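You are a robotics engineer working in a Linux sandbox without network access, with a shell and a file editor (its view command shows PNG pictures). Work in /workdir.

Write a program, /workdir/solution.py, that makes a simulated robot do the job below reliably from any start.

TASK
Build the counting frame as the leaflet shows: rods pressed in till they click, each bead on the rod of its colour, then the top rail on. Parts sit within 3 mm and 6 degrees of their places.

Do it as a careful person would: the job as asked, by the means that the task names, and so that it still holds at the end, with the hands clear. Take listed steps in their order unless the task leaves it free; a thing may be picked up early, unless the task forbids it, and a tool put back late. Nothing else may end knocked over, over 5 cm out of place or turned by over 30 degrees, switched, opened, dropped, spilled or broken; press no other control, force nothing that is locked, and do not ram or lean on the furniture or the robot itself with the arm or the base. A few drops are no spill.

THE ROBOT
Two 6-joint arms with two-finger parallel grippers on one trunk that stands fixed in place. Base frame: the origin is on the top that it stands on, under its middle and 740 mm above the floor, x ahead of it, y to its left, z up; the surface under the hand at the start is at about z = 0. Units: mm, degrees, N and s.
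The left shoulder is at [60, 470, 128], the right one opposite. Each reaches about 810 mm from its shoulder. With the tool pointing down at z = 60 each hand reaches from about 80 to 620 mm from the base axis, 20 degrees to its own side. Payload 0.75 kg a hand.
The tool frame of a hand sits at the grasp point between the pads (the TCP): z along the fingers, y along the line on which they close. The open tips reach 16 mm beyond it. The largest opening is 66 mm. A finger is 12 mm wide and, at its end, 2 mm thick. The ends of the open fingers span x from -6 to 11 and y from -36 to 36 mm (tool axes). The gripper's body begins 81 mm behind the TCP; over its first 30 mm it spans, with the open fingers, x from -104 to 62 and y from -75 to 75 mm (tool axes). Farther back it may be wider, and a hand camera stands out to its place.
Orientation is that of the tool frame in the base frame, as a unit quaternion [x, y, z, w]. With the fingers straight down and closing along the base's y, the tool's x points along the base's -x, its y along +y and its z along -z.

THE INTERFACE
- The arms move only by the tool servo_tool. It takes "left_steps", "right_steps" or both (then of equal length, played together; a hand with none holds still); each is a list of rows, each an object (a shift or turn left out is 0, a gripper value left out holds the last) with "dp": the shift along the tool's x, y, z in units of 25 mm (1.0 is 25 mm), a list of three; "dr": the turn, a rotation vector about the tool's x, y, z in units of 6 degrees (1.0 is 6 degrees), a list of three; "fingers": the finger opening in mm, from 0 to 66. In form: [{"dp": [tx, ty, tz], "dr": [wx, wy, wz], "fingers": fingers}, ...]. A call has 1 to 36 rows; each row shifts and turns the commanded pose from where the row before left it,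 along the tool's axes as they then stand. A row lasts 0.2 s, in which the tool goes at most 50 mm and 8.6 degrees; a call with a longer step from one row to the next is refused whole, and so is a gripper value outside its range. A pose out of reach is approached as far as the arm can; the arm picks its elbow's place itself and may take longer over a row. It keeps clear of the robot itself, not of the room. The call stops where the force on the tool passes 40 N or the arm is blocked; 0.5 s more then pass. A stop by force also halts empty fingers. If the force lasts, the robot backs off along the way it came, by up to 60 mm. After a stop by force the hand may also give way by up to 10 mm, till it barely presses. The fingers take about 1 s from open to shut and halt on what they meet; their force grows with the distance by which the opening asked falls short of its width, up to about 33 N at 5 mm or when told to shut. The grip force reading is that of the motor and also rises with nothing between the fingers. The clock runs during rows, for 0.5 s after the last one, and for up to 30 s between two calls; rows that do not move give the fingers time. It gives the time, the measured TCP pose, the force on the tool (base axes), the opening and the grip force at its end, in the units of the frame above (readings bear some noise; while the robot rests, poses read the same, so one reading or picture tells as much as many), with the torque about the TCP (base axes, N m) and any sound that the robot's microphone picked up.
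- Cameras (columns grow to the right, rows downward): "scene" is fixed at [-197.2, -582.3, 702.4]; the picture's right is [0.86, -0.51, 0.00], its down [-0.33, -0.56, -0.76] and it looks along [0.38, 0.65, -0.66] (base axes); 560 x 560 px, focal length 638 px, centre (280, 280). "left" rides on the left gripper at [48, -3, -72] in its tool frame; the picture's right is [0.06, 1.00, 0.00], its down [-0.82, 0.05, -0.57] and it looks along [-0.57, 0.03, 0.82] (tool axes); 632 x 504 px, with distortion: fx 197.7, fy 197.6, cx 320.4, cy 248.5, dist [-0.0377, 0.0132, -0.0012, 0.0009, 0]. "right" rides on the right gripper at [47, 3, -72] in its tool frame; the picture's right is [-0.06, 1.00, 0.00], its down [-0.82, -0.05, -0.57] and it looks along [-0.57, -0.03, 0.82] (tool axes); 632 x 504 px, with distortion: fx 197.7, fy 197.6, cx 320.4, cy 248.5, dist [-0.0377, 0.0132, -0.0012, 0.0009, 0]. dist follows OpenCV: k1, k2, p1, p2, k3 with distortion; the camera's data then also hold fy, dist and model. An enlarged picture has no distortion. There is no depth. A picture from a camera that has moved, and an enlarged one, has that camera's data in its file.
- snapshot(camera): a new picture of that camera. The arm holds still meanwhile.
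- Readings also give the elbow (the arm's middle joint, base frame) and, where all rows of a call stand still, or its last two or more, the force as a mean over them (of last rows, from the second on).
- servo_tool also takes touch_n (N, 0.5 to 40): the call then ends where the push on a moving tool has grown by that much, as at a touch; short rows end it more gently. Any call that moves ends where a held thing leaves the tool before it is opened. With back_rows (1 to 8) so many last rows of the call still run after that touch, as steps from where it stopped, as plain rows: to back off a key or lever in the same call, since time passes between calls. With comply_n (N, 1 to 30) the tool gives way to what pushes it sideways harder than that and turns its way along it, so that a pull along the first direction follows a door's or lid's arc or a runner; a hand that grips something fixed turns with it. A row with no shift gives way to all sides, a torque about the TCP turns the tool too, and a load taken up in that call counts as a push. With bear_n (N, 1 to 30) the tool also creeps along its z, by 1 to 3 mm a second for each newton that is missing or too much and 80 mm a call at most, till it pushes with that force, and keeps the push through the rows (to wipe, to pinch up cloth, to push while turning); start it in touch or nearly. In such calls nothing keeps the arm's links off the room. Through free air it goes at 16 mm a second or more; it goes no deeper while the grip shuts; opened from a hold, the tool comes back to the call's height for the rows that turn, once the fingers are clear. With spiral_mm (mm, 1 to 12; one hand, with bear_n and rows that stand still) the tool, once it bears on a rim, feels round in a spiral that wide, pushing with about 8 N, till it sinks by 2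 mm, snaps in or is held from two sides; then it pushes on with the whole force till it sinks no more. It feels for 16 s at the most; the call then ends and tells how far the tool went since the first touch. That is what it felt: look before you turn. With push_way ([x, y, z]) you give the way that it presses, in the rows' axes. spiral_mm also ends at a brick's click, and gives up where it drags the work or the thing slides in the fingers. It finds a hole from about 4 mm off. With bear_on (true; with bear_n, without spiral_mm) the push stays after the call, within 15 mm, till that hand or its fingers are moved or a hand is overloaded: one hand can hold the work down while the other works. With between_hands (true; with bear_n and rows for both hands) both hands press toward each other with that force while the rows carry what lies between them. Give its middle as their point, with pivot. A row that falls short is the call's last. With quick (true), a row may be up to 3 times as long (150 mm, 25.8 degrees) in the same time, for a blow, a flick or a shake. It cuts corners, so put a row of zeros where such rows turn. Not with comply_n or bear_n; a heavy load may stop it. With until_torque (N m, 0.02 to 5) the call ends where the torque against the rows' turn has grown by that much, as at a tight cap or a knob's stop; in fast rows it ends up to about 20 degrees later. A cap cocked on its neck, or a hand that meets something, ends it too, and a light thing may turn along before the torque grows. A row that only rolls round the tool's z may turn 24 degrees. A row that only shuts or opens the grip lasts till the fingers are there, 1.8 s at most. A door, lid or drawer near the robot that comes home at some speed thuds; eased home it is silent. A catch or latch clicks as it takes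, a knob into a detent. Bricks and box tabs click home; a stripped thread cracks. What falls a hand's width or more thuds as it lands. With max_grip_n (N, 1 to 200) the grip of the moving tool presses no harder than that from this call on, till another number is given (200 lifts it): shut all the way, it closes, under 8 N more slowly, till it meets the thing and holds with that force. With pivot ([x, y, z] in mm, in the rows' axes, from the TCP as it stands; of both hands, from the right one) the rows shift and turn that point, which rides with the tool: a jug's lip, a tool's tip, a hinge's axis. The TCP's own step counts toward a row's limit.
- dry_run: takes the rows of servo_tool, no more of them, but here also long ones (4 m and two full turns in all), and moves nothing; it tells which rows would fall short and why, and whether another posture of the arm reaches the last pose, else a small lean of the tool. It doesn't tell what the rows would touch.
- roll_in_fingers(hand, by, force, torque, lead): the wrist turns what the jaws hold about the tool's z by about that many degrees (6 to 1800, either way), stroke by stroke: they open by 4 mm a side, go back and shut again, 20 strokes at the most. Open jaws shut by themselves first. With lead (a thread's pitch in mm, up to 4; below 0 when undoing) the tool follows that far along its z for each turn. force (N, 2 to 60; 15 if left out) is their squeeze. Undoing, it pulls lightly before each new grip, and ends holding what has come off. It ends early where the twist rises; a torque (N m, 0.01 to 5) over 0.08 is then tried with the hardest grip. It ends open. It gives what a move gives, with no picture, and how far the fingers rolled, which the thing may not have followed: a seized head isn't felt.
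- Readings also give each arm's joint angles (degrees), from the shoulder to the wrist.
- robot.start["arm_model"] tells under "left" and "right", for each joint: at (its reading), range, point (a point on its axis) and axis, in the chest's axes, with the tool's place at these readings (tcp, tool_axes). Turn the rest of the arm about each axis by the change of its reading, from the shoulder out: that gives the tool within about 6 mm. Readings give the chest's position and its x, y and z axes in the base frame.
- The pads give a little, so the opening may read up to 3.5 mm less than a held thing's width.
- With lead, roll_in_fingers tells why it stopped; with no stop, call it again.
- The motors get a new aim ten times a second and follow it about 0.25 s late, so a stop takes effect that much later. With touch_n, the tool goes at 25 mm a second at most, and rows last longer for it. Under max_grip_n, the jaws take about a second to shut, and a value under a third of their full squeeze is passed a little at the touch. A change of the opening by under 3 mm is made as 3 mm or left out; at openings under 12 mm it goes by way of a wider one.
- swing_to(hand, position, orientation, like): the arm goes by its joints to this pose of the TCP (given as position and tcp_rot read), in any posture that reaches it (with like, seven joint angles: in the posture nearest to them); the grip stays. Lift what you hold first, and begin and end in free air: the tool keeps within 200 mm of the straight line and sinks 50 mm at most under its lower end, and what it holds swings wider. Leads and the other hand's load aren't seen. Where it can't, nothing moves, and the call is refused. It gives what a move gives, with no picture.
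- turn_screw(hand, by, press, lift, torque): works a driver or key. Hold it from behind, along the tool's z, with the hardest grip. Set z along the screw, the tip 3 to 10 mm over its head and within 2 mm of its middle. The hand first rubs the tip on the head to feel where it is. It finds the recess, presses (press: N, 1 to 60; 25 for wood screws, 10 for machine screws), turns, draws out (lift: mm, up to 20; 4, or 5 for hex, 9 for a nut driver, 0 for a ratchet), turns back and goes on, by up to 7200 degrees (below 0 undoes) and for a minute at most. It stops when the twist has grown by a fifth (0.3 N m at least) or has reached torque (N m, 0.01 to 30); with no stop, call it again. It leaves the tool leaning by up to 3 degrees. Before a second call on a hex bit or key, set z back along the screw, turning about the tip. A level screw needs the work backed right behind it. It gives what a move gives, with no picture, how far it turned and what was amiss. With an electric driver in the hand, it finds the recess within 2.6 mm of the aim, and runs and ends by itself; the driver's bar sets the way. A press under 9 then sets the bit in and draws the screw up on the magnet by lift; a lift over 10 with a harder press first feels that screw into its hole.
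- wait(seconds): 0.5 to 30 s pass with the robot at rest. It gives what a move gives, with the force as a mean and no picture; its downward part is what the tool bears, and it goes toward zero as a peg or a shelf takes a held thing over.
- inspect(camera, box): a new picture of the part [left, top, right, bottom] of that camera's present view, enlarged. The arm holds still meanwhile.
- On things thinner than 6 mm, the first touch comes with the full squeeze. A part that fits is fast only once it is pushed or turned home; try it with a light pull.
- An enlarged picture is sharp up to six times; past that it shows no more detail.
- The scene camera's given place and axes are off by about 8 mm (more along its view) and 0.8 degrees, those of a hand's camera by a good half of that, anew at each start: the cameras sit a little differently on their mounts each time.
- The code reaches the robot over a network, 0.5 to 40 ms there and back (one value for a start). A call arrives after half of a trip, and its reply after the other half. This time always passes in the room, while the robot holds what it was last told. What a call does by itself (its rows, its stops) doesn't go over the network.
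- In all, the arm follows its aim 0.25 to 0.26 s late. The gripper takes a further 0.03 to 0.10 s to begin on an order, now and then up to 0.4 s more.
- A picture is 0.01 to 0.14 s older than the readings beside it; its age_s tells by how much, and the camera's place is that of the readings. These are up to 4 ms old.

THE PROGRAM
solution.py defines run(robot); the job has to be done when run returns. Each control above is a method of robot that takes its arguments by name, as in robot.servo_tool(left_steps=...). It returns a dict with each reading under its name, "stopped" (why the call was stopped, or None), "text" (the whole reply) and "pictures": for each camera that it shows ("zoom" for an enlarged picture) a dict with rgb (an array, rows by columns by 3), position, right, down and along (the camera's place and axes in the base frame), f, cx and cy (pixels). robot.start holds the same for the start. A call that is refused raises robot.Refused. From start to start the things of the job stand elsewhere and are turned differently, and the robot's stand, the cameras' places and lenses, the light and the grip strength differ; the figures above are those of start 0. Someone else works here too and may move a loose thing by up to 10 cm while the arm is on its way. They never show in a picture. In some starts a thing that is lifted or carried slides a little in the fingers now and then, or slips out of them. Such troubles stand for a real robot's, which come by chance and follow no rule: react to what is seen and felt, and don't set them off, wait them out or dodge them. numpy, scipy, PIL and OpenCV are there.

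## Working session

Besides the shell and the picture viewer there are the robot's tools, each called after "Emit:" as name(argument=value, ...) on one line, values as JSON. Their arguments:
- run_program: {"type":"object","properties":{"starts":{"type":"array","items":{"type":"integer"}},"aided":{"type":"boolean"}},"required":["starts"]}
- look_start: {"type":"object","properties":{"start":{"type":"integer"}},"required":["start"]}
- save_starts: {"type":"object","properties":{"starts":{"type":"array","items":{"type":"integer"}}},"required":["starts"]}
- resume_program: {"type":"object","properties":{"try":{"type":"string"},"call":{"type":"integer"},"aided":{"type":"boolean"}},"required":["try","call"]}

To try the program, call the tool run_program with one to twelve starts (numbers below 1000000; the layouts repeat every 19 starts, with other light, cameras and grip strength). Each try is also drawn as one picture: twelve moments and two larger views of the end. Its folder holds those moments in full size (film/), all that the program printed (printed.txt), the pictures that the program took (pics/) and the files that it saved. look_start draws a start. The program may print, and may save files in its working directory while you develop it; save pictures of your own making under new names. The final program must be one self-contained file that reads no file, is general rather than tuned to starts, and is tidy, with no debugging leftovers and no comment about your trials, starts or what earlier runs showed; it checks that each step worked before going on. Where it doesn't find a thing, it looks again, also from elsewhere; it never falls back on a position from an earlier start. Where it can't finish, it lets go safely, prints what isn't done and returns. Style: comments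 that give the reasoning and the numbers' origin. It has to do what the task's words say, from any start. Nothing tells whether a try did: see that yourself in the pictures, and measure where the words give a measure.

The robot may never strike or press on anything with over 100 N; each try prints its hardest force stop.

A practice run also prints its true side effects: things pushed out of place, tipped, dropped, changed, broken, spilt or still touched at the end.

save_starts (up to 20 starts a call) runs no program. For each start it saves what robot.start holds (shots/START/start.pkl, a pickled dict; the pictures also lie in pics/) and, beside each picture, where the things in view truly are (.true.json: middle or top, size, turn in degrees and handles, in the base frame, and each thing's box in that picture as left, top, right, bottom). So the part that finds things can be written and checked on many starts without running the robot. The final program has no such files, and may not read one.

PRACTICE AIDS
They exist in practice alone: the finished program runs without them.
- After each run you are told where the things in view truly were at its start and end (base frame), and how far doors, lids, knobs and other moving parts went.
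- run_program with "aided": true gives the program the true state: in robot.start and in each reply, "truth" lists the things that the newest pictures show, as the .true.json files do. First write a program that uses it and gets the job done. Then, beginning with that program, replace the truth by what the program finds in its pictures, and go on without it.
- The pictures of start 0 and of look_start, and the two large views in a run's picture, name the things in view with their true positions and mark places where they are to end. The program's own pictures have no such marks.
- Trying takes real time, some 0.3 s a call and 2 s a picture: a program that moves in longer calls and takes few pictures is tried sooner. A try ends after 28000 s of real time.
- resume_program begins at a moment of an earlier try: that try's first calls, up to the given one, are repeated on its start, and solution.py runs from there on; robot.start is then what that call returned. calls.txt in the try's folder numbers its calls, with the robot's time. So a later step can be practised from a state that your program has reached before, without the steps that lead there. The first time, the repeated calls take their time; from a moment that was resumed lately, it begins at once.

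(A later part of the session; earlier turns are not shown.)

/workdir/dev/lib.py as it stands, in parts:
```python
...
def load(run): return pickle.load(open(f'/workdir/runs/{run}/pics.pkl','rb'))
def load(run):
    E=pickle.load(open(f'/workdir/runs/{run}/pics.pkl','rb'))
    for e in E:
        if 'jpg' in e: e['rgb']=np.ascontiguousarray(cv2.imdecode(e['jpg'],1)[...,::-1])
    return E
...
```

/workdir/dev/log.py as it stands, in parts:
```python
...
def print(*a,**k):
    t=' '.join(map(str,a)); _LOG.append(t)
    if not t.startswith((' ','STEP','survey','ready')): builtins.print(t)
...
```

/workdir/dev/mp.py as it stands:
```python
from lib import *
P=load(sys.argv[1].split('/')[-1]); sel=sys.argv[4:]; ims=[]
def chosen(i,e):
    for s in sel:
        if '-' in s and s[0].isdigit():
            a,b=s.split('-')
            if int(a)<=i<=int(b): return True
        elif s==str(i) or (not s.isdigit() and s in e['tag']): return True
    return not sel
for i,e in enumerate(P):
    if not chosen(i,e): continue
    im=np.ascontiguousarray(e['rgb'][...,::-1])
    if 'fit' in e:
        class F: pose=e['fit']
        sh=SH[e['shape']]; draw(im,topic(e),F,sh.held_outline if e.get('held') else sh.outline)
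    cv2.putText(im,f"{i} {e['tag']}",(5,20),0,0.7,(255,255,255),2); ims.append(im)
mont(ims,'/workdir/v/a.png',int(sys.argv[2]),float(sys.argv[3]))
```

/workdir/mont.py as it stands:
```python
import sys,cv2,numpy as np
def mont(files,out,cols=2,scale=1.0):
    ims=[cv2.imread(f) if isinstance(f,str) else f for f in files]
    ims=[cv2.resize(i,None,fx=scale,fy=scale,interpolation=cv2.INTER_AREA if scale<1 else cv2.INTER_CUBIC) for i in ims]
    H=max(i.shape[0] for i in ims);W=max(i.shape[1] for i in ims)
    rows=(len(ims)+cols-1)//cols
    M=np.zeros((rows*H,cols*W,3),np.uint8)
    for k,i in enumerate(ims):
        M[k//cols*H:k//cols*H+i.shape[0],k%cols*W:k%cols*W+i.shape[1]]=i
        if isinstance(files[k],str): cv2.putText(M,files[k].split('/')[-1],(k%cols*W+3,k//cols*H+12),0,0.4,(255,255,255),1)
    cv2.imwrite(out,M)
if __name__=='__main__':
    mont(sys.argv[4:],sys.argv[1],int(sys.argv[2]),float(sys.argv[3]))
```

Emit:
run_program(starts=[3,10])

```text
start 3: the program ran to its end; ended at 563 s after 470 calls; force stops 0; side effects: none; picture: runs/017_start3/film.png
truly, at the start (base frame, mm): counting frame base middle [227.0, 34.0, 14.0], turned -3.0 degrees; top rail middle [115.0, 267.0, 7.0], turned 68.0 degrees; bead middle [205.0, -182.0, 12.0], turned -129.0 degrees; bead middle [167.0, -224.0, 12.0], turned -129.0 degrees; bead middle [133.0, -268.0, 12.0], turned -129.0 degrees; bead middle [248.0, -214.0, 12.0], turned -129.0 degrees; bead middle [218.0, -261.0, 12.0], turned -129.0 degrees; bead middle [176.0, -306.0, 12.0], turned -129.0 degrees; bead middle [298.0, -254.0, 12.0], turned -129.0 degrees; bead middle [259.0, -301.0, 12.0], turned -129.0 degrees; bead middle [223.0, -342.0, 12.0], turned -129.0 degrees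; rod middle [246.0, 288.0, 69.0], turned -81.0 degrees; rod middle [254.0, 238.0, 69.0], turned -81.0 degrees; rod middle [261.0, 189.0, 69.0], turned -81.0 degrees; leaflet middle [495.0, -69.0, 133.0], turned -95.0 degrees; rod block middle [254.0, 238.0, 14.0], turned -81.0 degrees
truly, at the end (base frame, mm): counting frame base middle [225.0, 35.0, 14.0], turned -2.0 degrees; top rail middle [225.0, 34.0, 123.0], turned 178.0 degrees; bead middle [287.0, 32.0, 81.0], turned -129.0 degrees; bead middle [163.0, 37.0, 51.0], turned 136.0 degrees; bead middle [225.0, 35.0, 36.0], turned -173.0 degrees; bead middle [164.0, 38.0, 36.0], turned -166.0 degrees; bead middle [287.0, 33.0, 51.0], turned 154.0 degrees; bead middle [287.0, 33.0, 36.0], turned -140.0 degrees; bead middle [225.0, 35.0, 51.0], turned -105.0 degrees; bead middle [287.0, 32.0, 66.0], turned -73.0 degrees; bead middle [164.0, 37.0, 66.0], turned -54.0 degrees; rod middle [287.0, 32.0, 70.0], turned -123.0 degrees; rod middle [225.0, 35.0, 70.0], turned -107.0 degrees; rod middle [163.0, 37.0, 70.0], turned -93.0 degrees; rod block middle [252.0, 240.0, 14.0], turned -81.0 degrees; bead tray middle [214.0, -261.0, 6.0], turned -129.0 degrees
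The counting frame is built.

start 10: the program ran to its end; ended at 313 s after 212 calls; force stops 0; side effects: none; picture: runs/017_start10/film.png
truly, at the start (base frame, mm): counting frame base middle [211.0, 94.0, 14.0], turned -140.0 degrees; top rail middle [142.0, 355.0, 7.0], turned -170.0 degrees; bead middle [221.0, -111.0, 12.0], turned -105.0 degrees; bead middle [203.0, -165.0, 12.0], turned -105.0 degrees; bead middle [189.0, -218.0, 12.0], turned -105.0 degrees; bead middle [273.0, -123.0, 12.0], turned -105.0 degrees; bead middle [264.0, -178.0, 12.0], turned -105.0 degrees; bead middle [243.0, -236.0, 12.0], turned -105.0 degrees; bead middle [334.0, -139.0, 12.0], turned -105.0 degrees; bead middle [318.0, -198.0, 12.0], turned -105.0 degrees; bead middle [301.0, -250.0, 12.0], turned -105.0 degrees; rod middle [314.0, 416.0, 69.0], turned -82.0 degrees; rod middle [322.0, 367.0, 69.0], turned -82.0 degrees; rod middle [329.0, 317.0, 69.0], turned -82.0 degrees; bead tray middle [260.0, -180.0, 6.0], turned -105.0 degrees; leaflet middle [531.0, 95.0, 133.0], turned -102.0 degrees
truly, at the end (base frame, mm): counting frame base middle [210.0, 97.0, 14.0], turned -138.0 degrees; top rail middle [142.0, 355.0, 7.0], turned -170.0 degrees; bead middle [221.0, -111.0, 12.0], turned -105.0 degrees; bead middle [203.0, -165.0, 12.0], turned -105.0 degrees; bead middle [189.0, -218.0, 12.0], turned -105.0 degrees; bead middle [273.0, -123.0, 12.0], turned -105.0 degrees; bead middle [264.0, -178.0, 12.0], turned -105.0 degrees; bead middle [243.0, -236.0, 12.0], turned -105.0 degrees; bead middle [334.0, -139.0, 12.0], turned -105.0 degrees; bead middle [318.0, -198.0, 12.0], turned -105.0 degrees; bead middle [301.0, -250.0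, 12.0], turned -105.0 degrees; rod middle [311.0, 418.0, 69.0], turned -83.0 degrees; rod middle [210.0, 97.0, 71.0], turned -81.0 degrees; rod middle [256.0, 139.0, 70.0], turned -80.0 degrees; rod block middle [317.0, 368.0, 14.0], turned -83.0 degrees; bead tray middle [260.0, -180.0, 6.0], turned -105.0 degrees
Looking again: the right hand finds no free way.
Looking again: the rod block isn't where it was.
Looking again: the rod at the blue dot didn't click.
Looking again: the rod isn't where it was.
Not done: rod at the blue dot, rod at the yellow dot, red bead at the red dot, red bead at the red dot, red bead at the red dot, blue bead at the blue dot, blue bead at the blue dot, yellow bead at the yellow dot, yellow bead at the yellow dot, yellow bead at the yellow dot, yellow bead at the yellow dot, top rail.
```

View /workdir/runs/017_start3/film.png

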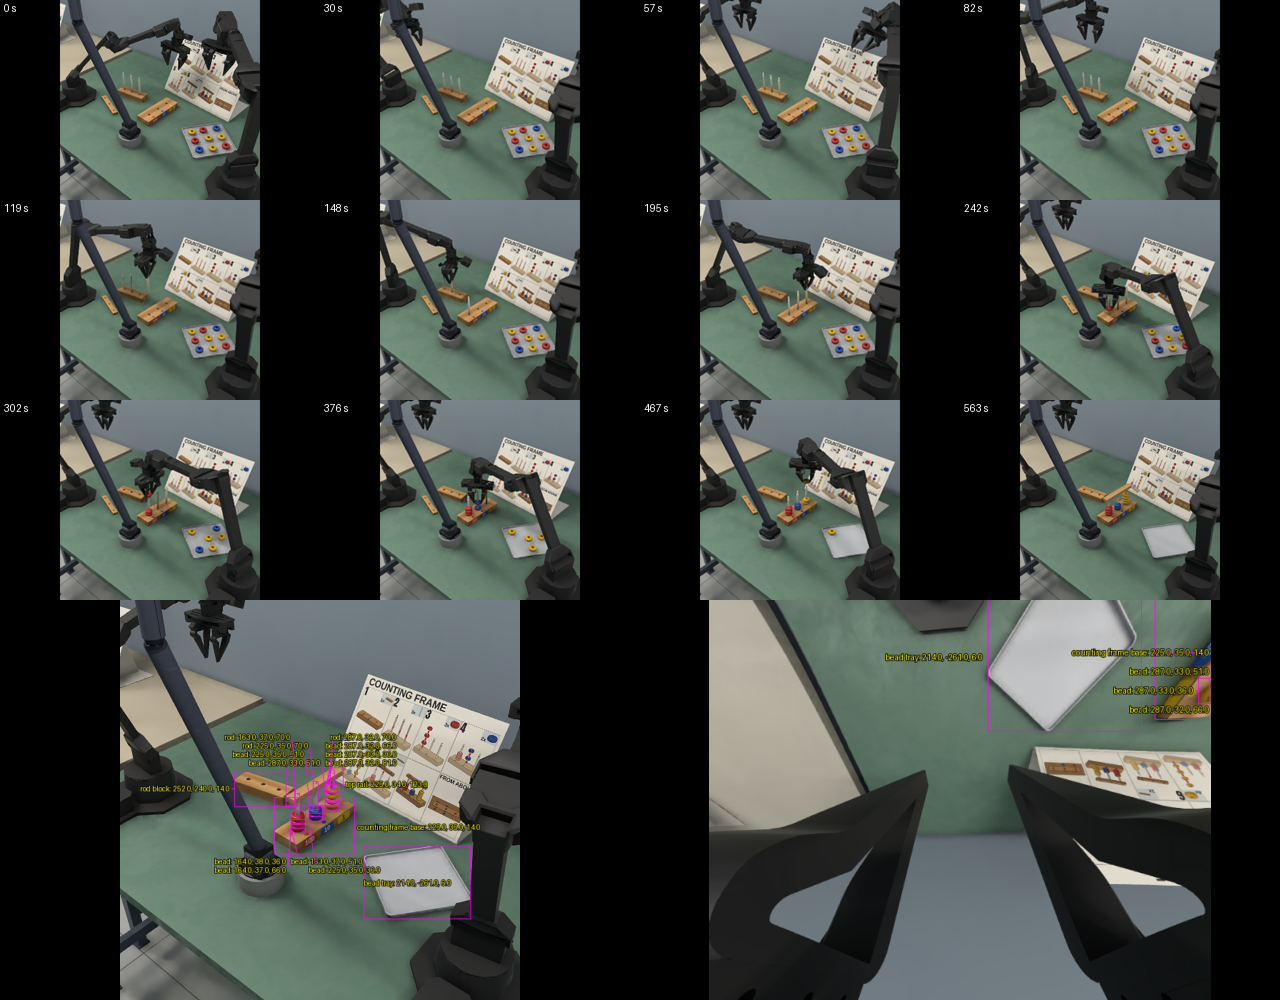

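```bash
cd /workdir && grep -E "lower|trim|STEP" runs/017_start3/log.txt | cut -c1-250 | awk 'NR<22 || NR>46'; tail -9 runs/017_start3/log.txt | grep "\["| cut -c1-200; echo; cut -c1-300 runs/017_start10/log.txt
```

```text
STEP rod at the red dot t 93.4
   trim True [-0.68 -0.48  0.85] [ 0.17  0.31 -0.25]
   trim True [-0.28  0.47  0.5 ] [-0.    0.16  0.09]
   lower -0.2 click False F [0.5 0.7 3.2] lat/z/Fz/est: 2.3/23/4/3 0.6/20/3/2 0.8/16/4/1 0.9/14/2/1 0.8/12/4/2 0.4/9/1/1 0.3/8/3/2 0.6/5/3/2 tilt [-0.48  0.07  0.01]
   !! send ['do', 'mount', 'lower'] True None ['heard: snap'] t 136.3 [159.3   35.07 102.01]
   lower 5.8 click True F [-0.9  1.8 15.8] lat/z/Fz/est: 0.9/3/4/0 1.0/2/3/3 1.2/2/8/6 1.1/2/9/8 1.2/2/11/12 1.3/1/16/14 tilt [-0.5  -0.04  0.03]
STEP rod at the blue dot t 140.6
   trim True [-0.39  0.23 -0.95] [0.27 0.36 0.  ]
   trim True [-0.36  0.09 -0.03] [-0.02 -0.02  0.01]
   lower 0.5 click False F [ 0.3 -0.9  3.5] lat/z/Fz/est: 1.7/22/2/3 0.6/18/2/2 0.5/14/3/1 0.2/13/4/2 0.6/9/3/1 0.7/6/2/0 1.8/6/4/3 tilt [-0.95 -0.59 -0.18]
   !! send ['do', 'mount', 'lower'] True None ['heard: snap'] t 170.3 [220.31  30.91 100.22]
   lower 5.5 click True F [ 1.5 -5.7 18.3] lat/z/Fz/est: 1.2/4/0/1 0.7/2/2/2 0.9/2/6/4 1.2/1/10/7 1.7/1/14/10 1.6/1/15/13 1.3/0/18/15 tilt [-0.51 -0.53 -0.18]
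STEP rod at the yellow dot t 174.8
   trim True [-1.01 -0.17  0.29] [0.28 0.42 0.38]
   trim True [-0.08  0.13  0.55] [ 0.18 -0.19  0.12]
   lower -1.6 click False F [0.  2.1 2. ] lat/z/Fz/est: 2.1/23/3/2 1.3/19/-1/1 0.6/17/4/2 0.9/13/0/0 1.4/9/-2/-1 0.6/8/2/1 0.9/7/3/2 0.6/3/2/2 tilt [ 0.04 -0.41  0.14]
   !! send ['do', 'mount', 'lower'] True None ['heard: snap'] t 204.9 [281.91  26.66 101.33]
   lower 5.4 click True F [-1.6  4.8 15.6] lat/z/Fz/est: 0.8/2/-0/2 0.8/2/7/4 0.9/2/9/7 1.1/1/10/10 1.0/1/14/13 0.4/0/16/16 tilt [ 0.13 -0.32  0.17]
STEP red bead at the red dot t 209.1
   trim True [0.08 0.37 0.86] [-0.04  0.22  0.05]
   trim True [-0.56 -0.29  0.01] [-0.45  0.03  0.18]
STEP yellow bead at the yellow dot t 447.4
   trim True [-0.64  0.62 -0.96] [-0.48  0.4  -0.27]
   trim True [-0.2   0.08 -0.18] [-0.37  0.32 -0.02]
   lower -1.6 click False F [ -7.  -21.3  -5.1] lat/z/Fz/est: 0.8/23/5/2 0.6/18/2/0 0.7/16/3/1 0.7/10/3/-1 1.0/9/4/1 1.1/2/-6/-2 0.6/-2/-5/-3 tilt [-0.6   0.61  0.05]
STEP yellow bead at the yellow dot t 481.6
   trim True [-1.19 -0.26 -0.4 ] [-0.67  0.9  -0.06]
   trim True [-0.54 -0.28 -0.48] [-0.62  0.49 -0.04]
   lower -3.0 click False F [1.7 4.3 5.2] lat/z/Fz/est: 0.3/22/2/1 1.3/15/-6/-2 0.9/13/-3/-2 0.3/12/1/0 0.6/8/-4/-0 0.8/6/2/-0 1.3/6/8/2 0.5/5/5/5 0.5/-3/5/1 tilt [-1.02  0.79 -0.1 ]
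STEP top rail t 515.7
   trim True [ 0.1  -0.18 -0.31] [ 0.53 -0.12  0.06]
   trim True [-0.57 -0.02  1.12] [ 0.21 -0.04  0.24]
   lower 0.2 click False F [-0.4  0.5  3.5] lat/z/Fz/est: 0.4/19/2/2 0.4/15/-2/-0 0.4/13/1/1 0.6/12/4/2 0.5/7/-1/-0 0.6/6/-1/1 0.5/5/4/3 tilt [-0.2  -0.42  0.27]
   lower 5.6 click False F [-0.7  2.1 15.3] lat/z/Fz/est: 0.5/3/-1/1 0.6/2/3/2 0.5/1/0/4 0.5/1/11/6 0.7/1/15/9 0.7/1/15/12 tilt [ 0.22 -0.35  0.26]
   trim True [ 0.1  -0.18 -0.31] [ 0.53 -0.12  0.06]
   [98] locate base: sup 0.33 d [0.03 0.35 0.25] [-0.11 -0.   -0.06]
   [99] grip: sup 0.78 d [-1.23 -0.16  0.72] [-0.19 -0.61 -0.08] tip [-1.15 -0.19  0.72] w 25.1 g 33.2
   trim True [-0.57 -0.02  1.12] [ 0.21 -0.04  0.24]
   lower 0.2 click False F [-0.4  0.5  3.5] lat/z/Fz/est: 0.4/19/2/2 0.4/15/-2/-0 0.4/13/1/1 0.6/12/4/2 0.5/7/-1/-0 0.6/6/-1/1 0.5/5/4/3 tilt [-0.2  -0.42  0.27]
   lower 5.6 click False F [-0.7  2.1 15.3] lat/z/Fz/est: 0.5/3/-1/1 0.6/2/3/2 0.5/1/0/4 0.5/1/11/6 0.7/1/15/9 0.7/1/15/12 tilt [ 0.22 -0.35  0.26]
   [100] locate base: sup 0.87 d [-0.3  -0.2   0.08] [-0.04 -0.02  0.04]
   [101] locate top rail: sup 0.81 d [ 0.05 -0.08  0.35] [ 0.01 -0.09  0.24]

Looking again: the right hand finds no free way.
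ready [[-0.0, 0.4, 0.0, 1.8, -1.3, -1.1], [-0.5, -0.1, 0.0, -0.4, 0.1, -3.3]] [210.19  91.79] -140.49168970896125
survey: [('base', [210.0, 92.0, 0.0]), ('rod block', [325.0, 363.0, 0.0]), ('top rail', [145.0, 354.0, 0.0]), ('rod', [331.0, 314.0, 7.0]), ('rod', [325.0, 363.0, 7.0]), ('rod', [318.0, 413.0, 7.0]), ('red bead', [200.0, -166.0, 4.0]), ('red bead', [298.0, -253.0, 4.0]), ('red bead', [270.0, -125.0,
STEP rod at the red dot t 146.9
  pick rod left lean 0 at [331.18 313.91   7.  ] [ 30.  -3. 119.  -2.  66. -36.]
   [36] locate rod: sup 0.98 d [-0.44 -0.46  0.08] [-0.01 -0.26 -0.  ]
   trim True [-0.28  0.09  0.79] [0.23 0.13 0.1 ]
   [38] locate base: sup 0.98 d [-0.06 -0.54  0.13] [-0.08 -0.    0.03]
   [39] grip: sup 0.93 d [ 0.01  0.02 -0.74] [ 0.07 -0.15  0.  ] tip [ 0.22  0.13 -0.74] w 8.6 g 25.5
   trim True [-0.59  0.35  0.04] [-1.17 -0.93 -1.38]
   lower -1.1 click False F [ 2.8 -1.3  5.6] lat/z/Fz/est: 0.2/22/4/2 0.5/20/5/2 0.1/18/6/2 1.1/16/6/5 1.6/11/6/4 1.6/7/6/4 1.5/4/6/3 tilt [-2.26 -1.56 -1.34]
   !! send ['do', 'mount', 'lower'] True None ['heard: snap'] t 193.2 [255.23 135.63 102.08]
   lower 5.5 click True F [ 3.2 -6.4 16.7] lat/z/Fz/est: 1.6/2/2/1 0.3/2/7/4 0.1/1/11/7 0.4/1/14/11 0.4/0/17/14 tilt [-2.28 -1.76 -1.43]
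   [40] locate base: sup 0.96 d [-0.62 -1.7  -0.04] [-0.07 -0.06  1.39]
   [41] locate rod: sup 0.98 d [-0.05 -0.05  0.18] [ 0.1  -0.09  0.  ]
STEP rod at the blue dot t 197.6
  pick rod left lean 0 at [324.56 363.47   7.  ] [ 22.  -8. 124.  -2.  65. -44.]
   [42] locate rod: sup 0.95 d [-0.64 -1.4  -0.15] [-0.01 -0.77  0.  ]
   trim True [-0.68  0.5  -0.26] [ 0.55  0.56 -0.99]
Looking again: the rod block isn't where it was.
survey: [('base', [210.0, 94.0, 0.0]), ('rod', [323.0, 364.0, 7.0]), ('rod block', [320.0, 365.0, 0.0]), ('top rail', [145.0, 353.0, 0.0]), ('rod', [326.0, 316.0, 7.0]), ('rod', [320.0, 365.0, 7.0]), ('rod', [314.0, 415.0, 7.0]), ('red bead', [199.0, -166.0, 4.0]), ('red bead', [297.0, -253.0, 4.0])
STEP rod at the blue dot t 233.7
   [51] locate base: sup 0.94 d [-0.04 -0.01 -0.05] [-0.05 -0.04 -0.  ]
   [52] grip: sup 0.90 d [ 0.32  0.03 -0.25] [0.04 0.08 0.  ] tip [ 0.2   0.1  -0.25] w 8.6 g 26.1
   trim True [0.55 0.74 0.21] [-2.17 -1.1  -0.84]
   lower 0.6 click False F [ 0.8 -4.8 15.6] lat/z/Fz/est: 0.6/23/6/3 1.1/19/6/2 1.0/15/6/1 0.8/14/5/2 0.3/11/6/3 1.7/8/8/5 0.3/7/12/9 0.3/6/16/12 tilt [-4.01 -1.71 -1.04]
   lower 0.5 click False F [ 2.7 -9.9 25.5] lat/z/Fz/est: 0.4/5/8/3 0.4/5/12/7 0.5/5/14/11 1.1/4/19/14 1.7/2/22/18 1.5/1/24/21 0.3/-1/24/24 1.3/-4/26/28 tilt [-4.51 -1.85 -1.53]
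   [53] locate base: sup 0.91 d [-0.68 -1.77  0.03] [ 0.01 -0.03  0.28]
Looking again: the rod at the blue dot didn't click.
survey: [('base', [209.0, 96.0, 0.0]), ('rod block', [320.0, 365.0, 0.0]), ('top rail', [144.0, 354.0, 0.0]), ('rod', [320.0, 365.0, 7.0]), ('rod', [315.0, 415.0, 7.0]), ('red bead', [200.0, -166.0, 4.0]), ('red bead', [297.0, -254.0, 4.0]), ('red bead', [270.0, -125.0, 3.0]), ('blue bead', [185.0, 
STEP rod at the blue dot t 295.0
  pick rod left lean 0 at [320.19 365.4    7.  ] [ 22.  -9. 125.  -2.  65. -46.]
Looking again: the rod isn't where it was.
Not done: rod at the blue dot, rod at the yellow dot, red bead at the red dot, red bead at the red dot, red bead at the red dot, blue bead at the blue dot, blue bead at the blue dot, yellow bead at the yellow dot, yellow bead at the yellow dot, yellow bead at the yellow dot, yellow bead at the yello
```

```bash
cd /workdir && cat > dev/t16.py <<'E'
from lib import *
M=pickle.load(open(f'runs/{sys.argv[1]}/moves.pkl','rb'))
for m in M[int(sys.argv[2]):int(sys.argv[3])]:
    t=m['path'][-1]; p=m['path'][-2] if len(m['path'])>1 else m['q0']
    print(m['side'][0],'/'.join(m['ctx'][-3:-1]).ljust(16),'q',t.round(0),'last',(t-p).round(1),'err',(m['q']-t).round(2),'cmd-q',(m['cmd']-m['q']).round(2))
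E
python3 dev/t16.py 017_start10 38 75 | cut -c1-220; echo; python3 dev/t16.py 017_start3 24 36 | cut -c1-220;  python3 dev/t16.py 017_start3 52 64 | cut -c1-220; python3 dev/mp.py 017_start10 5 0.5 42-54
```

```text
l survey           q [  8. -21.  91.  -2. 111.   9.] last [-4.5 -2.6  2.4  1.5  1.8 -4.2] err [ 0.25  0.02 -0.28 -0.15  0.29  0.12] cmd-q [-0.4  -1.18  0.25  0.25 -0.09 -0.27]
r survey           q [ 78. -18.  90.   9. 110.  84.] last [ 7.8  0.2 -0.1  0.9  0.1  8.1] err [-0.26 -0.06  0.11 -0.06  0.33 -0.07] cmd-q [ 0.41  0.22 -0.83  0.16 -0.13  0.22]
r survey           q [ 50.  -5.  76.   0. 109.  53.] last [-4.6  2.2 -2.3 -1.4 -0.3 -5.1] err [-0.23  0.44 -0.2  -0.29 -0.15 -0.26] cmd-q [ 0.08 -0.42 -0.52  0.12 -0.05  0.11]
r survey           q [ 44.   1.  71. -12.  95.  44.] last [-1.9  1.9 -1.6 -4.  -4.7 -2.7] err [-0.38  0.56 -0.57  0.31  0.23 -0.45] cmd-q [ 0.23 -0.64 -0.15 -0.48 -0.43  0.3 ]
r fetch/pick       q [  8. -20.  90.   0. 109.  11.] last [-4.5 -2.7  2.5  1.5  1.8 -4.1] err [ 0.17 -0.06  0.22 -0.3  -0.46  0.22] cmd-q [-0.32 -1.13 -0.25  0.4   0.66 -0.37]
l fetch/pick       q [ 30.  -7. 110.  -2.  79. -36.] last [-0.   0.  -0.  -0.1  0.   0. ] err [ 0.03 -0.35  0.06 -0.04  0.06  0.04] cmd-q [ 0.12  0.39 -0.09  0.17 -0.27 -0.2 ]
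l fetch/pick       q [ 30.  -3. 119.  -2.  66. -37.] last [-0.   0.9  1.3  0.  -2.2 -0. ] err [ 0.07 -0.32  0.12 -0.22  0.06  0.27] cmd-q [-0.18  0.35 -0.15  0.27 -0.26 -0.42]
l fetch/pick       q [ 30.  -7. 110.  -2.  79. -36.] last [ 0.  -0.5 -1.7 -0.   2.2  0. ] err [-0.06 -0.28  0.41 -0.07  0.24  0.2 ] cmd-q [ 0.04 -1.25 -1.13  0.18 -0.04 -0.14]
l thread/aim       q [59.  7. 78. -2. 96. -5.] last [ 4.9  2.6 -3.1  0.   0.4  5.2] err [-0.   -0.39  0.94  0.02 -0.25 -0.17] cmd-q [ 0.15  0.29 -1.66  0.08  0.45  0.32]
l thread/aim       q [59.  7. 92. -2. 82. -5.] last [ 0.   0.6  4.1 -0.  -4.7 -0. ] err [ 0.03 -0.2   0.13  0.03  0.    0.06] cmd-q [ 0.08  0.1  -0.16 -0.2  -0.2   0.11]
l mount/thread     q [ 59.   7. 100.  -1.  72.  -5.] last [-0.   0.1  2.   0.  -2.6 -0. ] err [ 0.07 -0.23  0.63 -0.05 -0.33 -0.14] cmd-q [ 0.07  0.13 -0.66  0.12  0.13  0.02]
l mount/let_go     q [60.  5. 95. -2. 79. -6.] last [-0.  -0.4 -1.7  0.   2.1 -0. ] err [-0.23 -0.1   0.49  0.11  0.05 -0.55] cmd-q [ 0.27 -1.75 -1.21 -0.19  0.15  0.61]
l fetch/pick       q [ 22. -12. 115.  -2.  79. -44.] last [-0.   0.  -0.  -0.1  0.   0. ] err [-0.53  0.08 -0.2  -0.02  0.1  -0.63] cmd-q [ 0.38 -1.48  0.17 -0.15  0.    0.46]
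l fetch/pick       q [ 22.  -9. 125.  -1.  65. -45.] last [ 0.   0.8  1.5  0.1 -2.4 -0. ] err [ 0.01 -0.16 -0.04 -0.2   0.39 -0.3 ] cmd-q [ 0.35  0.24  0.01  0.3  -0.59  0.19]
l fetch/pick       q [ 22. -13. 116.  -2.  79. -46.] last [ 0.  -0.5 -1.7 -0.   2.2  0. ] err [ 0.36  0.02  0.39 -0.14 -0.11  0.15] cmd-q [ 0.08 -1.4  -1.11  0.25  0.31  0.01]
l thread/aim       q [68.  9. 75. -1. 97.  5.] last [ 4.6  2.4 -2.7  0.   0.3  5. ] err [ 0.24 -0.14  0.51  0.06 -0.09 -0.16] cmd-q [-0.09  0.02 -1.23  0.01  0.29  0.31]
l survey           q [ 78. -18.  90.   7. 112.  82.] last [ 1.1 -3.1  1.6  0.9  1.6  8.6] err [-0.2  -0.33  0.6  -0.11 -0.26 -0.37] cmd-q [ 0.35 -0.88 -0.63  0.21  0.46  0.52]
l survey           q [ 50.  -5.  77.  -2. 110.  51.] last [-4.6  2.2 -2.3 -1.4 -0.2 -5.1] err [-0.14 -0.08 -0.06 -0.05  0.32  0.09] cmd-q [-0.01  0.12 -0.66 -0.12 -0.52 -0.24]
l survey           q [ 44.   0.  72. -14.  96.  42.] last [-1.5  1.5 -1.2 -3.1 -3.7 -2.2] err [-0.27  0.13 -0.27  0.21  0.42 -0.04] cmd-q [ 0.12 -0.2  -0.45 -0.38 -0.62 -0.11]
l survey           q [  8. -21.  91.  -2. 111.   9.] last [-4.5 -2.6  2.5  1.5  1.8 -4.2] err [ 0.25 -0.21  0.18 -0.27 -0.03  0.11] cmd-q [-0.4  -0.95 -0.21  0.37  0.23 -0.26]
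r survey           q [ 78. -18.  90.   9. 110.  84.] last [ 7.8  0.2 -0.1  0.9  0.2  8.1] err [-0.19 -0.    0.07 -0.01  0.22  0.08] cmd-q [ 0.34  0.16 -0.79  0.11 -0.02  0.07]
r survey           q [ 50.  -5.  76.   0. 109.  53.] last [-4.6  2.2 -2.3 -1.4 -0.2 -5.1] err [-0.06  0.02  0.43 -0.14 -0.27 -0.22] cmd-q [-0.09  0.01 -1.15 -0.03  0.07  0.07]
r survey           q [ 44.   1.  71. -12.  95.  44.] last [-1.5  1.5 -1.4 -3.  -3.5 -2.1] err [-0.17 -0.34  0.45  0.2  -0.07 -0.07] cmd-q [ 0.02  0.25 -1.17 -0.37 -0.13 -0.08]
r do               q [  8. -20.  90.   0. 109.  11.] last [-4.5 -2.6  2.4  1.5  1.8 -4.2] err [ 0.2   0.02 -0.46  0.01  0.35  0.33] cmd-q [-0.35 -1.22  0.43  0.09 -0.15 -0.48]
l thread/aim       q [68.  9. 75. -1. 97.  5.] last [ 4.6  2.3 -1.3  0.1 -1.  -0.3] err [-0.29 -0.3   0.9   0.16 -0.12 -0.28] cmd-q [ 0.44  0.18 -1.62 -0.06 -0.08  0.13]
l thread/aim       q [68. 10. 89. -1. 83.  5.] last [ 0.   0.5  4.1 -0.  -4.7 -0. ] err [-0.16 -0.22  0.48 -0.03 -0.19 -0.01] cmd-q [ 0.27  0.1  -0.51 -0.11 -0.01  0.19]
l mount/thread     q [68.  9. 98. -1. 72.  5.] last [ 0.   0.1  2.   0.  -2.6 -0. ] err [-0.22 -0.12  0.69  0.21 -0.35 -0.03] cmd-q [ 0.37 -0.   -0.72 -0.16  0.15  0.28]
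l mount/let_go     q [68.  5. 96. -1. 75.  3.] last [ 0.  -0.4 -1.6 -0.   2.1  0. ] err [-0.12 -0.35  1.07  0.08 -0.64 -0.33] cmd-q [ 0.17 -1.53 -1.79 -0.21  0.84  0.48]
l survey           q [ 78. -18.  90.   7. 112.  82.] last [ 1.  -2.3 -0.7  0.8  3.6  7.9] err [-0.46 -0.62  0.96  0.14 -0.34 -0.57] cmd-q [ 0.61 -0.58 -1.68 -0.04  0.54  0.72]
l survey           q [ 50.  -5.  77.  -2. 110.  51.] last [-4.6  2.3 -2.3 -1.5 -0.2 -5. ] err [-0.39 -0.16  0.37 -0.07 -0.02 -0.41] cmd-q [ 0.24  0.2  -1.09 -0.1  -0.18  0.26]
l survey           q [ 44.   0.  72. -14.  96.  42.] last [-1.4  1.5 -1.3 -3.1 -3.6 -2. ] err [-0.01 -0.54  0.95  0.14 -0.16  0.23] cmd-q [-0.14  0.47 -1.67 -0.31 -0.04 -0.38]
l survey           q [  8. -21.  91.  -2. 111.   9.] last [-4.5 -2.6  2.3  1.5  1.9 -4.2] err [-0.41  0.22 -0.28 -0.02  0.22 -0.48] cmd-q [ 0.26 -1.39  0.25  0.12 -0.02  0.33]
r survey           q [ 78. -18.  90.   9. 110.  84.] last [ 7.8  0.2 -0.   0.9  0.1  8.1] err [ 0.15  0.38 -0.33  0.02  0.06  0.4 ] cmd-q [ 0.   -0.22 -0.35  0.08  0.14 -0.25]
r survey           q [ 50.  -5.  76.   0. 109.  53.] last [-4.7  2.1 -2.2 -1.4 -0.2 -5.2] err [-0.11 -0.22  0.45 -0.16 -0.14 -0.03] cmd-q [-0.04  0.25 -1.17 -0.01 -0.06 -0.12]
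r survey           q [ 44.   1.  71. -12.  95.  44.] last [-1.5  1.6 -1.4 -3.  -3.5 -2.1] err [ 0.18  0.11  0.04 -0.22  0.15  0.26] cmd-q [-0.33 -0.19 -0.76  0.05 -0.35 -0.41]
r fetch/pick       q [  8. -20.  90.   0. 109.  11.] last [-4.5 -2.6  2.4  1.6  1.8 -4.2] err [ 0.38 -0.15 -0.13 -0.15  0.28  0.38] cmd-q [-0.53 -1.04  0.1   0.25 -0.08 -0.53]
l fetch/pick       q [ 22. -13. 116.  -2.  79. -46.] last [-0.   0.  -0.  -0.1 -0.   0. ] err [-0.19 -0.02  0.3   0.03 -0.22 -0.22] cmd-q [ 0.35  0.12 -0.33  0.12  0.02  0.06]

l survey           q [  8. -21.  91.  -1. 108.   9.] last [-4.5 -2.6  2.4  1.5  1.8 -4.2] err [-0.22 -0.09  0.1   0.25 -0.06 -0.2 ] cmd-q [ 0.07 -1.09 -0.13 -0.15  0.26  0.05]
r survey           q [ 80. -18.  89.   6. 109.  78.] last [ 7.   0.3 -0.2  0.8  0.1  7.3] err [-0.11  0.24 -0.13  0.01  0.12 -0.16] cmd-q [ 0.26 -0.09 -0.59  0.09  0.08  0.31]
r survey           q [ 51.  -5.  76.  -2. 108.  47.] last [-4.7  2.1 -2.2 -1.4 -0.2 -5.1] err [-0.23  0.19 -0.14  0.31  0.03 -0.24] cmd-q [ 0.08 -0.17 -0.58 -0.48 -0.23  0.09]
r survey           q [ 45.   1.  71. -15.  94.  38.] last [-1.5  1.4 -1.2 -3.2 -3.5 -2.1] err [ 0.12  0.23 -0.23 -0.03  0.44  0.2 ] cmd-q [-0.27 -0.31 -0.49 -0.14 -0.64 -0.35]
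r fetch/pick       q [  9. -20.  91.  -2. 109.   5.] last [-4.5 -2.7  2.5  1.6  1.8 -4.2] err [ 0.14  0.12 -0.27  0.08 -0.04  0.07] cmd-q [-0.29 -1.31  0.24  0.02  0.24 -0.22]
l fetch/pick       q [ 55.  -1. 103.  -1.  77.  -9.] last [ 0. -0.  0. -0.  0.  0.] err [-0.03  0.07 -0.2   0.1   0.22 -0.21] cmd-q [ 0.17 -0.08  0.15 -0.22 -0.43  0.04]
l fetch/pick       q [ 55.   2. 112.  -1.  65.  -9.] last [ 0.   0.8  1.2 -0.  -2.   0.1] err [ 0.03 -0.17 -0.02  0.16 -0.01 -0.26] cmd-q [ 0.08  0.13 -0.01 -0.3  -0.19  0.41]
l fetch/pick       q [ 55.  -1. 103.  -0.  78. -10.] last [-0.  -0.5 -1.7 -0.   2.1  0. ] err [-0.07 -0.13  0.31  0.14 -0.26 -0.21] cmd-q [-0.02 -1.57 -1.03 -0.11  0.46  0.09]
l thread/aim       q [77. 18. 62. -0. 99.  0.] last [ 3.6  3.5 -4.6 -0.   1.1  1.7] err [ 0.11 -0.46  0.7  -0.07 -0.36  0.31] cmd-q [ 0.04  0.26 -1.42 -0.1   0.56 -0.16]
l thread/aim       q [77. 18. 78. -0. 84.  0.] last [ 0.   0.3  4.4 -0.  -4.7  0. ] err [-0.01  0.05 -0.27  0.06  0.13 -0.09] cmd-q [-0.16 -0.25  0.24  0.08 -0.33 -0.05]
l mount/thread     q [77. 18. 86.  0. 74. -0.] last [-0.1  0.1  2.   0.2 -2.4 -0.1] err [ 0.12  0.05  0.29 -0.09 -0.2   0.12] cmd-q [-0.27 -0.25 -0.32  0.19 -0.   -0.27]
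l mount/let_go     q [77. 18. 77.  0. 84.  0.] last [-0.  -0.2 -1.8 -0.   2.1  0. ] err [-0.01 -0.04  0.14 -0.    0.12 -0.05] cmd-q [-0.14 -2.12 -0.86 -0.04  0.08  0.2 ]
r fetch/pick       q [ 55.   1. 122.  -2.  56.  -9.] last [-0.   2.7  2.6 -0.1 -5.2  0. ] err [ 0.18 -0.05 -0.25 -0.08  0.15  0.13] cmd-q [ 0.03  0.05  0.22 -0.09 -0.35  0.  ]
r fetch/pick       q [ 55.   6. 125.  -2.  49.  -9.] last [-0.1  1.2  0.7  0.  -1.9 -0. ] err [-0.05 -0.24 -0.08  0.16  0.07 -0.23] cmd-q [-0.1   0.22  0.05 -0.06 -0.27  0.08]
r fetch/pick       q [ 55.   2. 121.  -2.  56.  -9.] last [ 0.  -1.1 -0.9  0.   2.  -0. ] err [-0.    0.17  0.01  0.01  0.16 -0.16] cmd-q [-0.03 -1.81 -0.73  0.09  0.04 -0.01]
r thread/aim       q [80. 35. 50. -2. 95. 48.] last [-0.  0. -0. -0. -0. -0.] err [ 0.07 -0.25  0.43  0.12 -0.17  0.06] cmd-q [ 0.08 -0.08 -1.15 -0.04  0.37  0.1 ]
r mount/thread     q [79. 33. 57. -1. 89. 47.] last [-0.4 -0.8  2.8  0.6 -2.9 -0.4] err [ 0.11  0.28 -0.36 -0.18  0.27 -0.09] cmd-q [-0.26 -2.76  0.33  0.28 -0.47 -0.06]
r do/mount         q [79. 37. 64. -1. 80. 47.] last [-0.   0.3  1.5  0.  -1.9 -0. ] err [-0.04  0.09 -0.13  0.15  0.01 -0.26] cmd-q [-0.1  -0.43  0.1  -0.07 -0.21  0.16]
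r mount/let_go     q [79. 36. 48. -1. 97. 47.] last [ 0.   0.3 -2.8  0.   2.4  0.1] err [-0.01  0.33 -0.43  0.01  0.4   0.11] cmd-q [-0.01 -0.67 -0.29  0.05 -0.2   0.04]
r fetch/pick       q [ 68. -16. 118.  -2.  77. -56.] last [-0.8 -4.   5.4 -0.1 -1.6 -8. ] err [ 0.07 -0.11 -0.02 -0.09 -0.11  0.14] cmd-q [-0.22 -1.23 -0.01 -0.08 -0.09 -0.29]
r fetch/pick       q [ 68.  -7. 132.  -2.  55. -56.] last [-0.   3.   2.8 -0.1 -5.8  0. ] err [ 0.09  0.04 -0.35 -0.2   0.3   0.17] cmd-q [-0.19  0.04  0.32  0.03 -0.5  -0.34]
r fetch/pick       q [ 68.  -2. 135.  -2.  46. -56.] last [-0.1  1.4  0.7  0.  -2.2 -0.1] err [ 0.17 -0.17 -0.11  0.12  0.06  0.07] cmd-q [-0.32  0.23  0.08 -0.02 -0.26 -0.22]
r fetch/pick       q [ 68.  -7. 131.  -2.  55. -56.] last [ 0.  -1.3 -0.9  0.   2.2 -0. ] err [-0.03  0.14 -0.06  0.12  0.08 -0.12] cmd-q [-0.14 -1.57 -0.66 -0.04  0.12 -0.02]
r thread/aim       q [80. 35. 50. -2. 95. 48.] last [-0.  0. -0. -0. -0. -0.] err [-0.09  0.14 -0.17  0.04  0.22  0.01] cmd-q [ 0.24 -0.48 -0.55 -0.21 -0.02  0.14]
```

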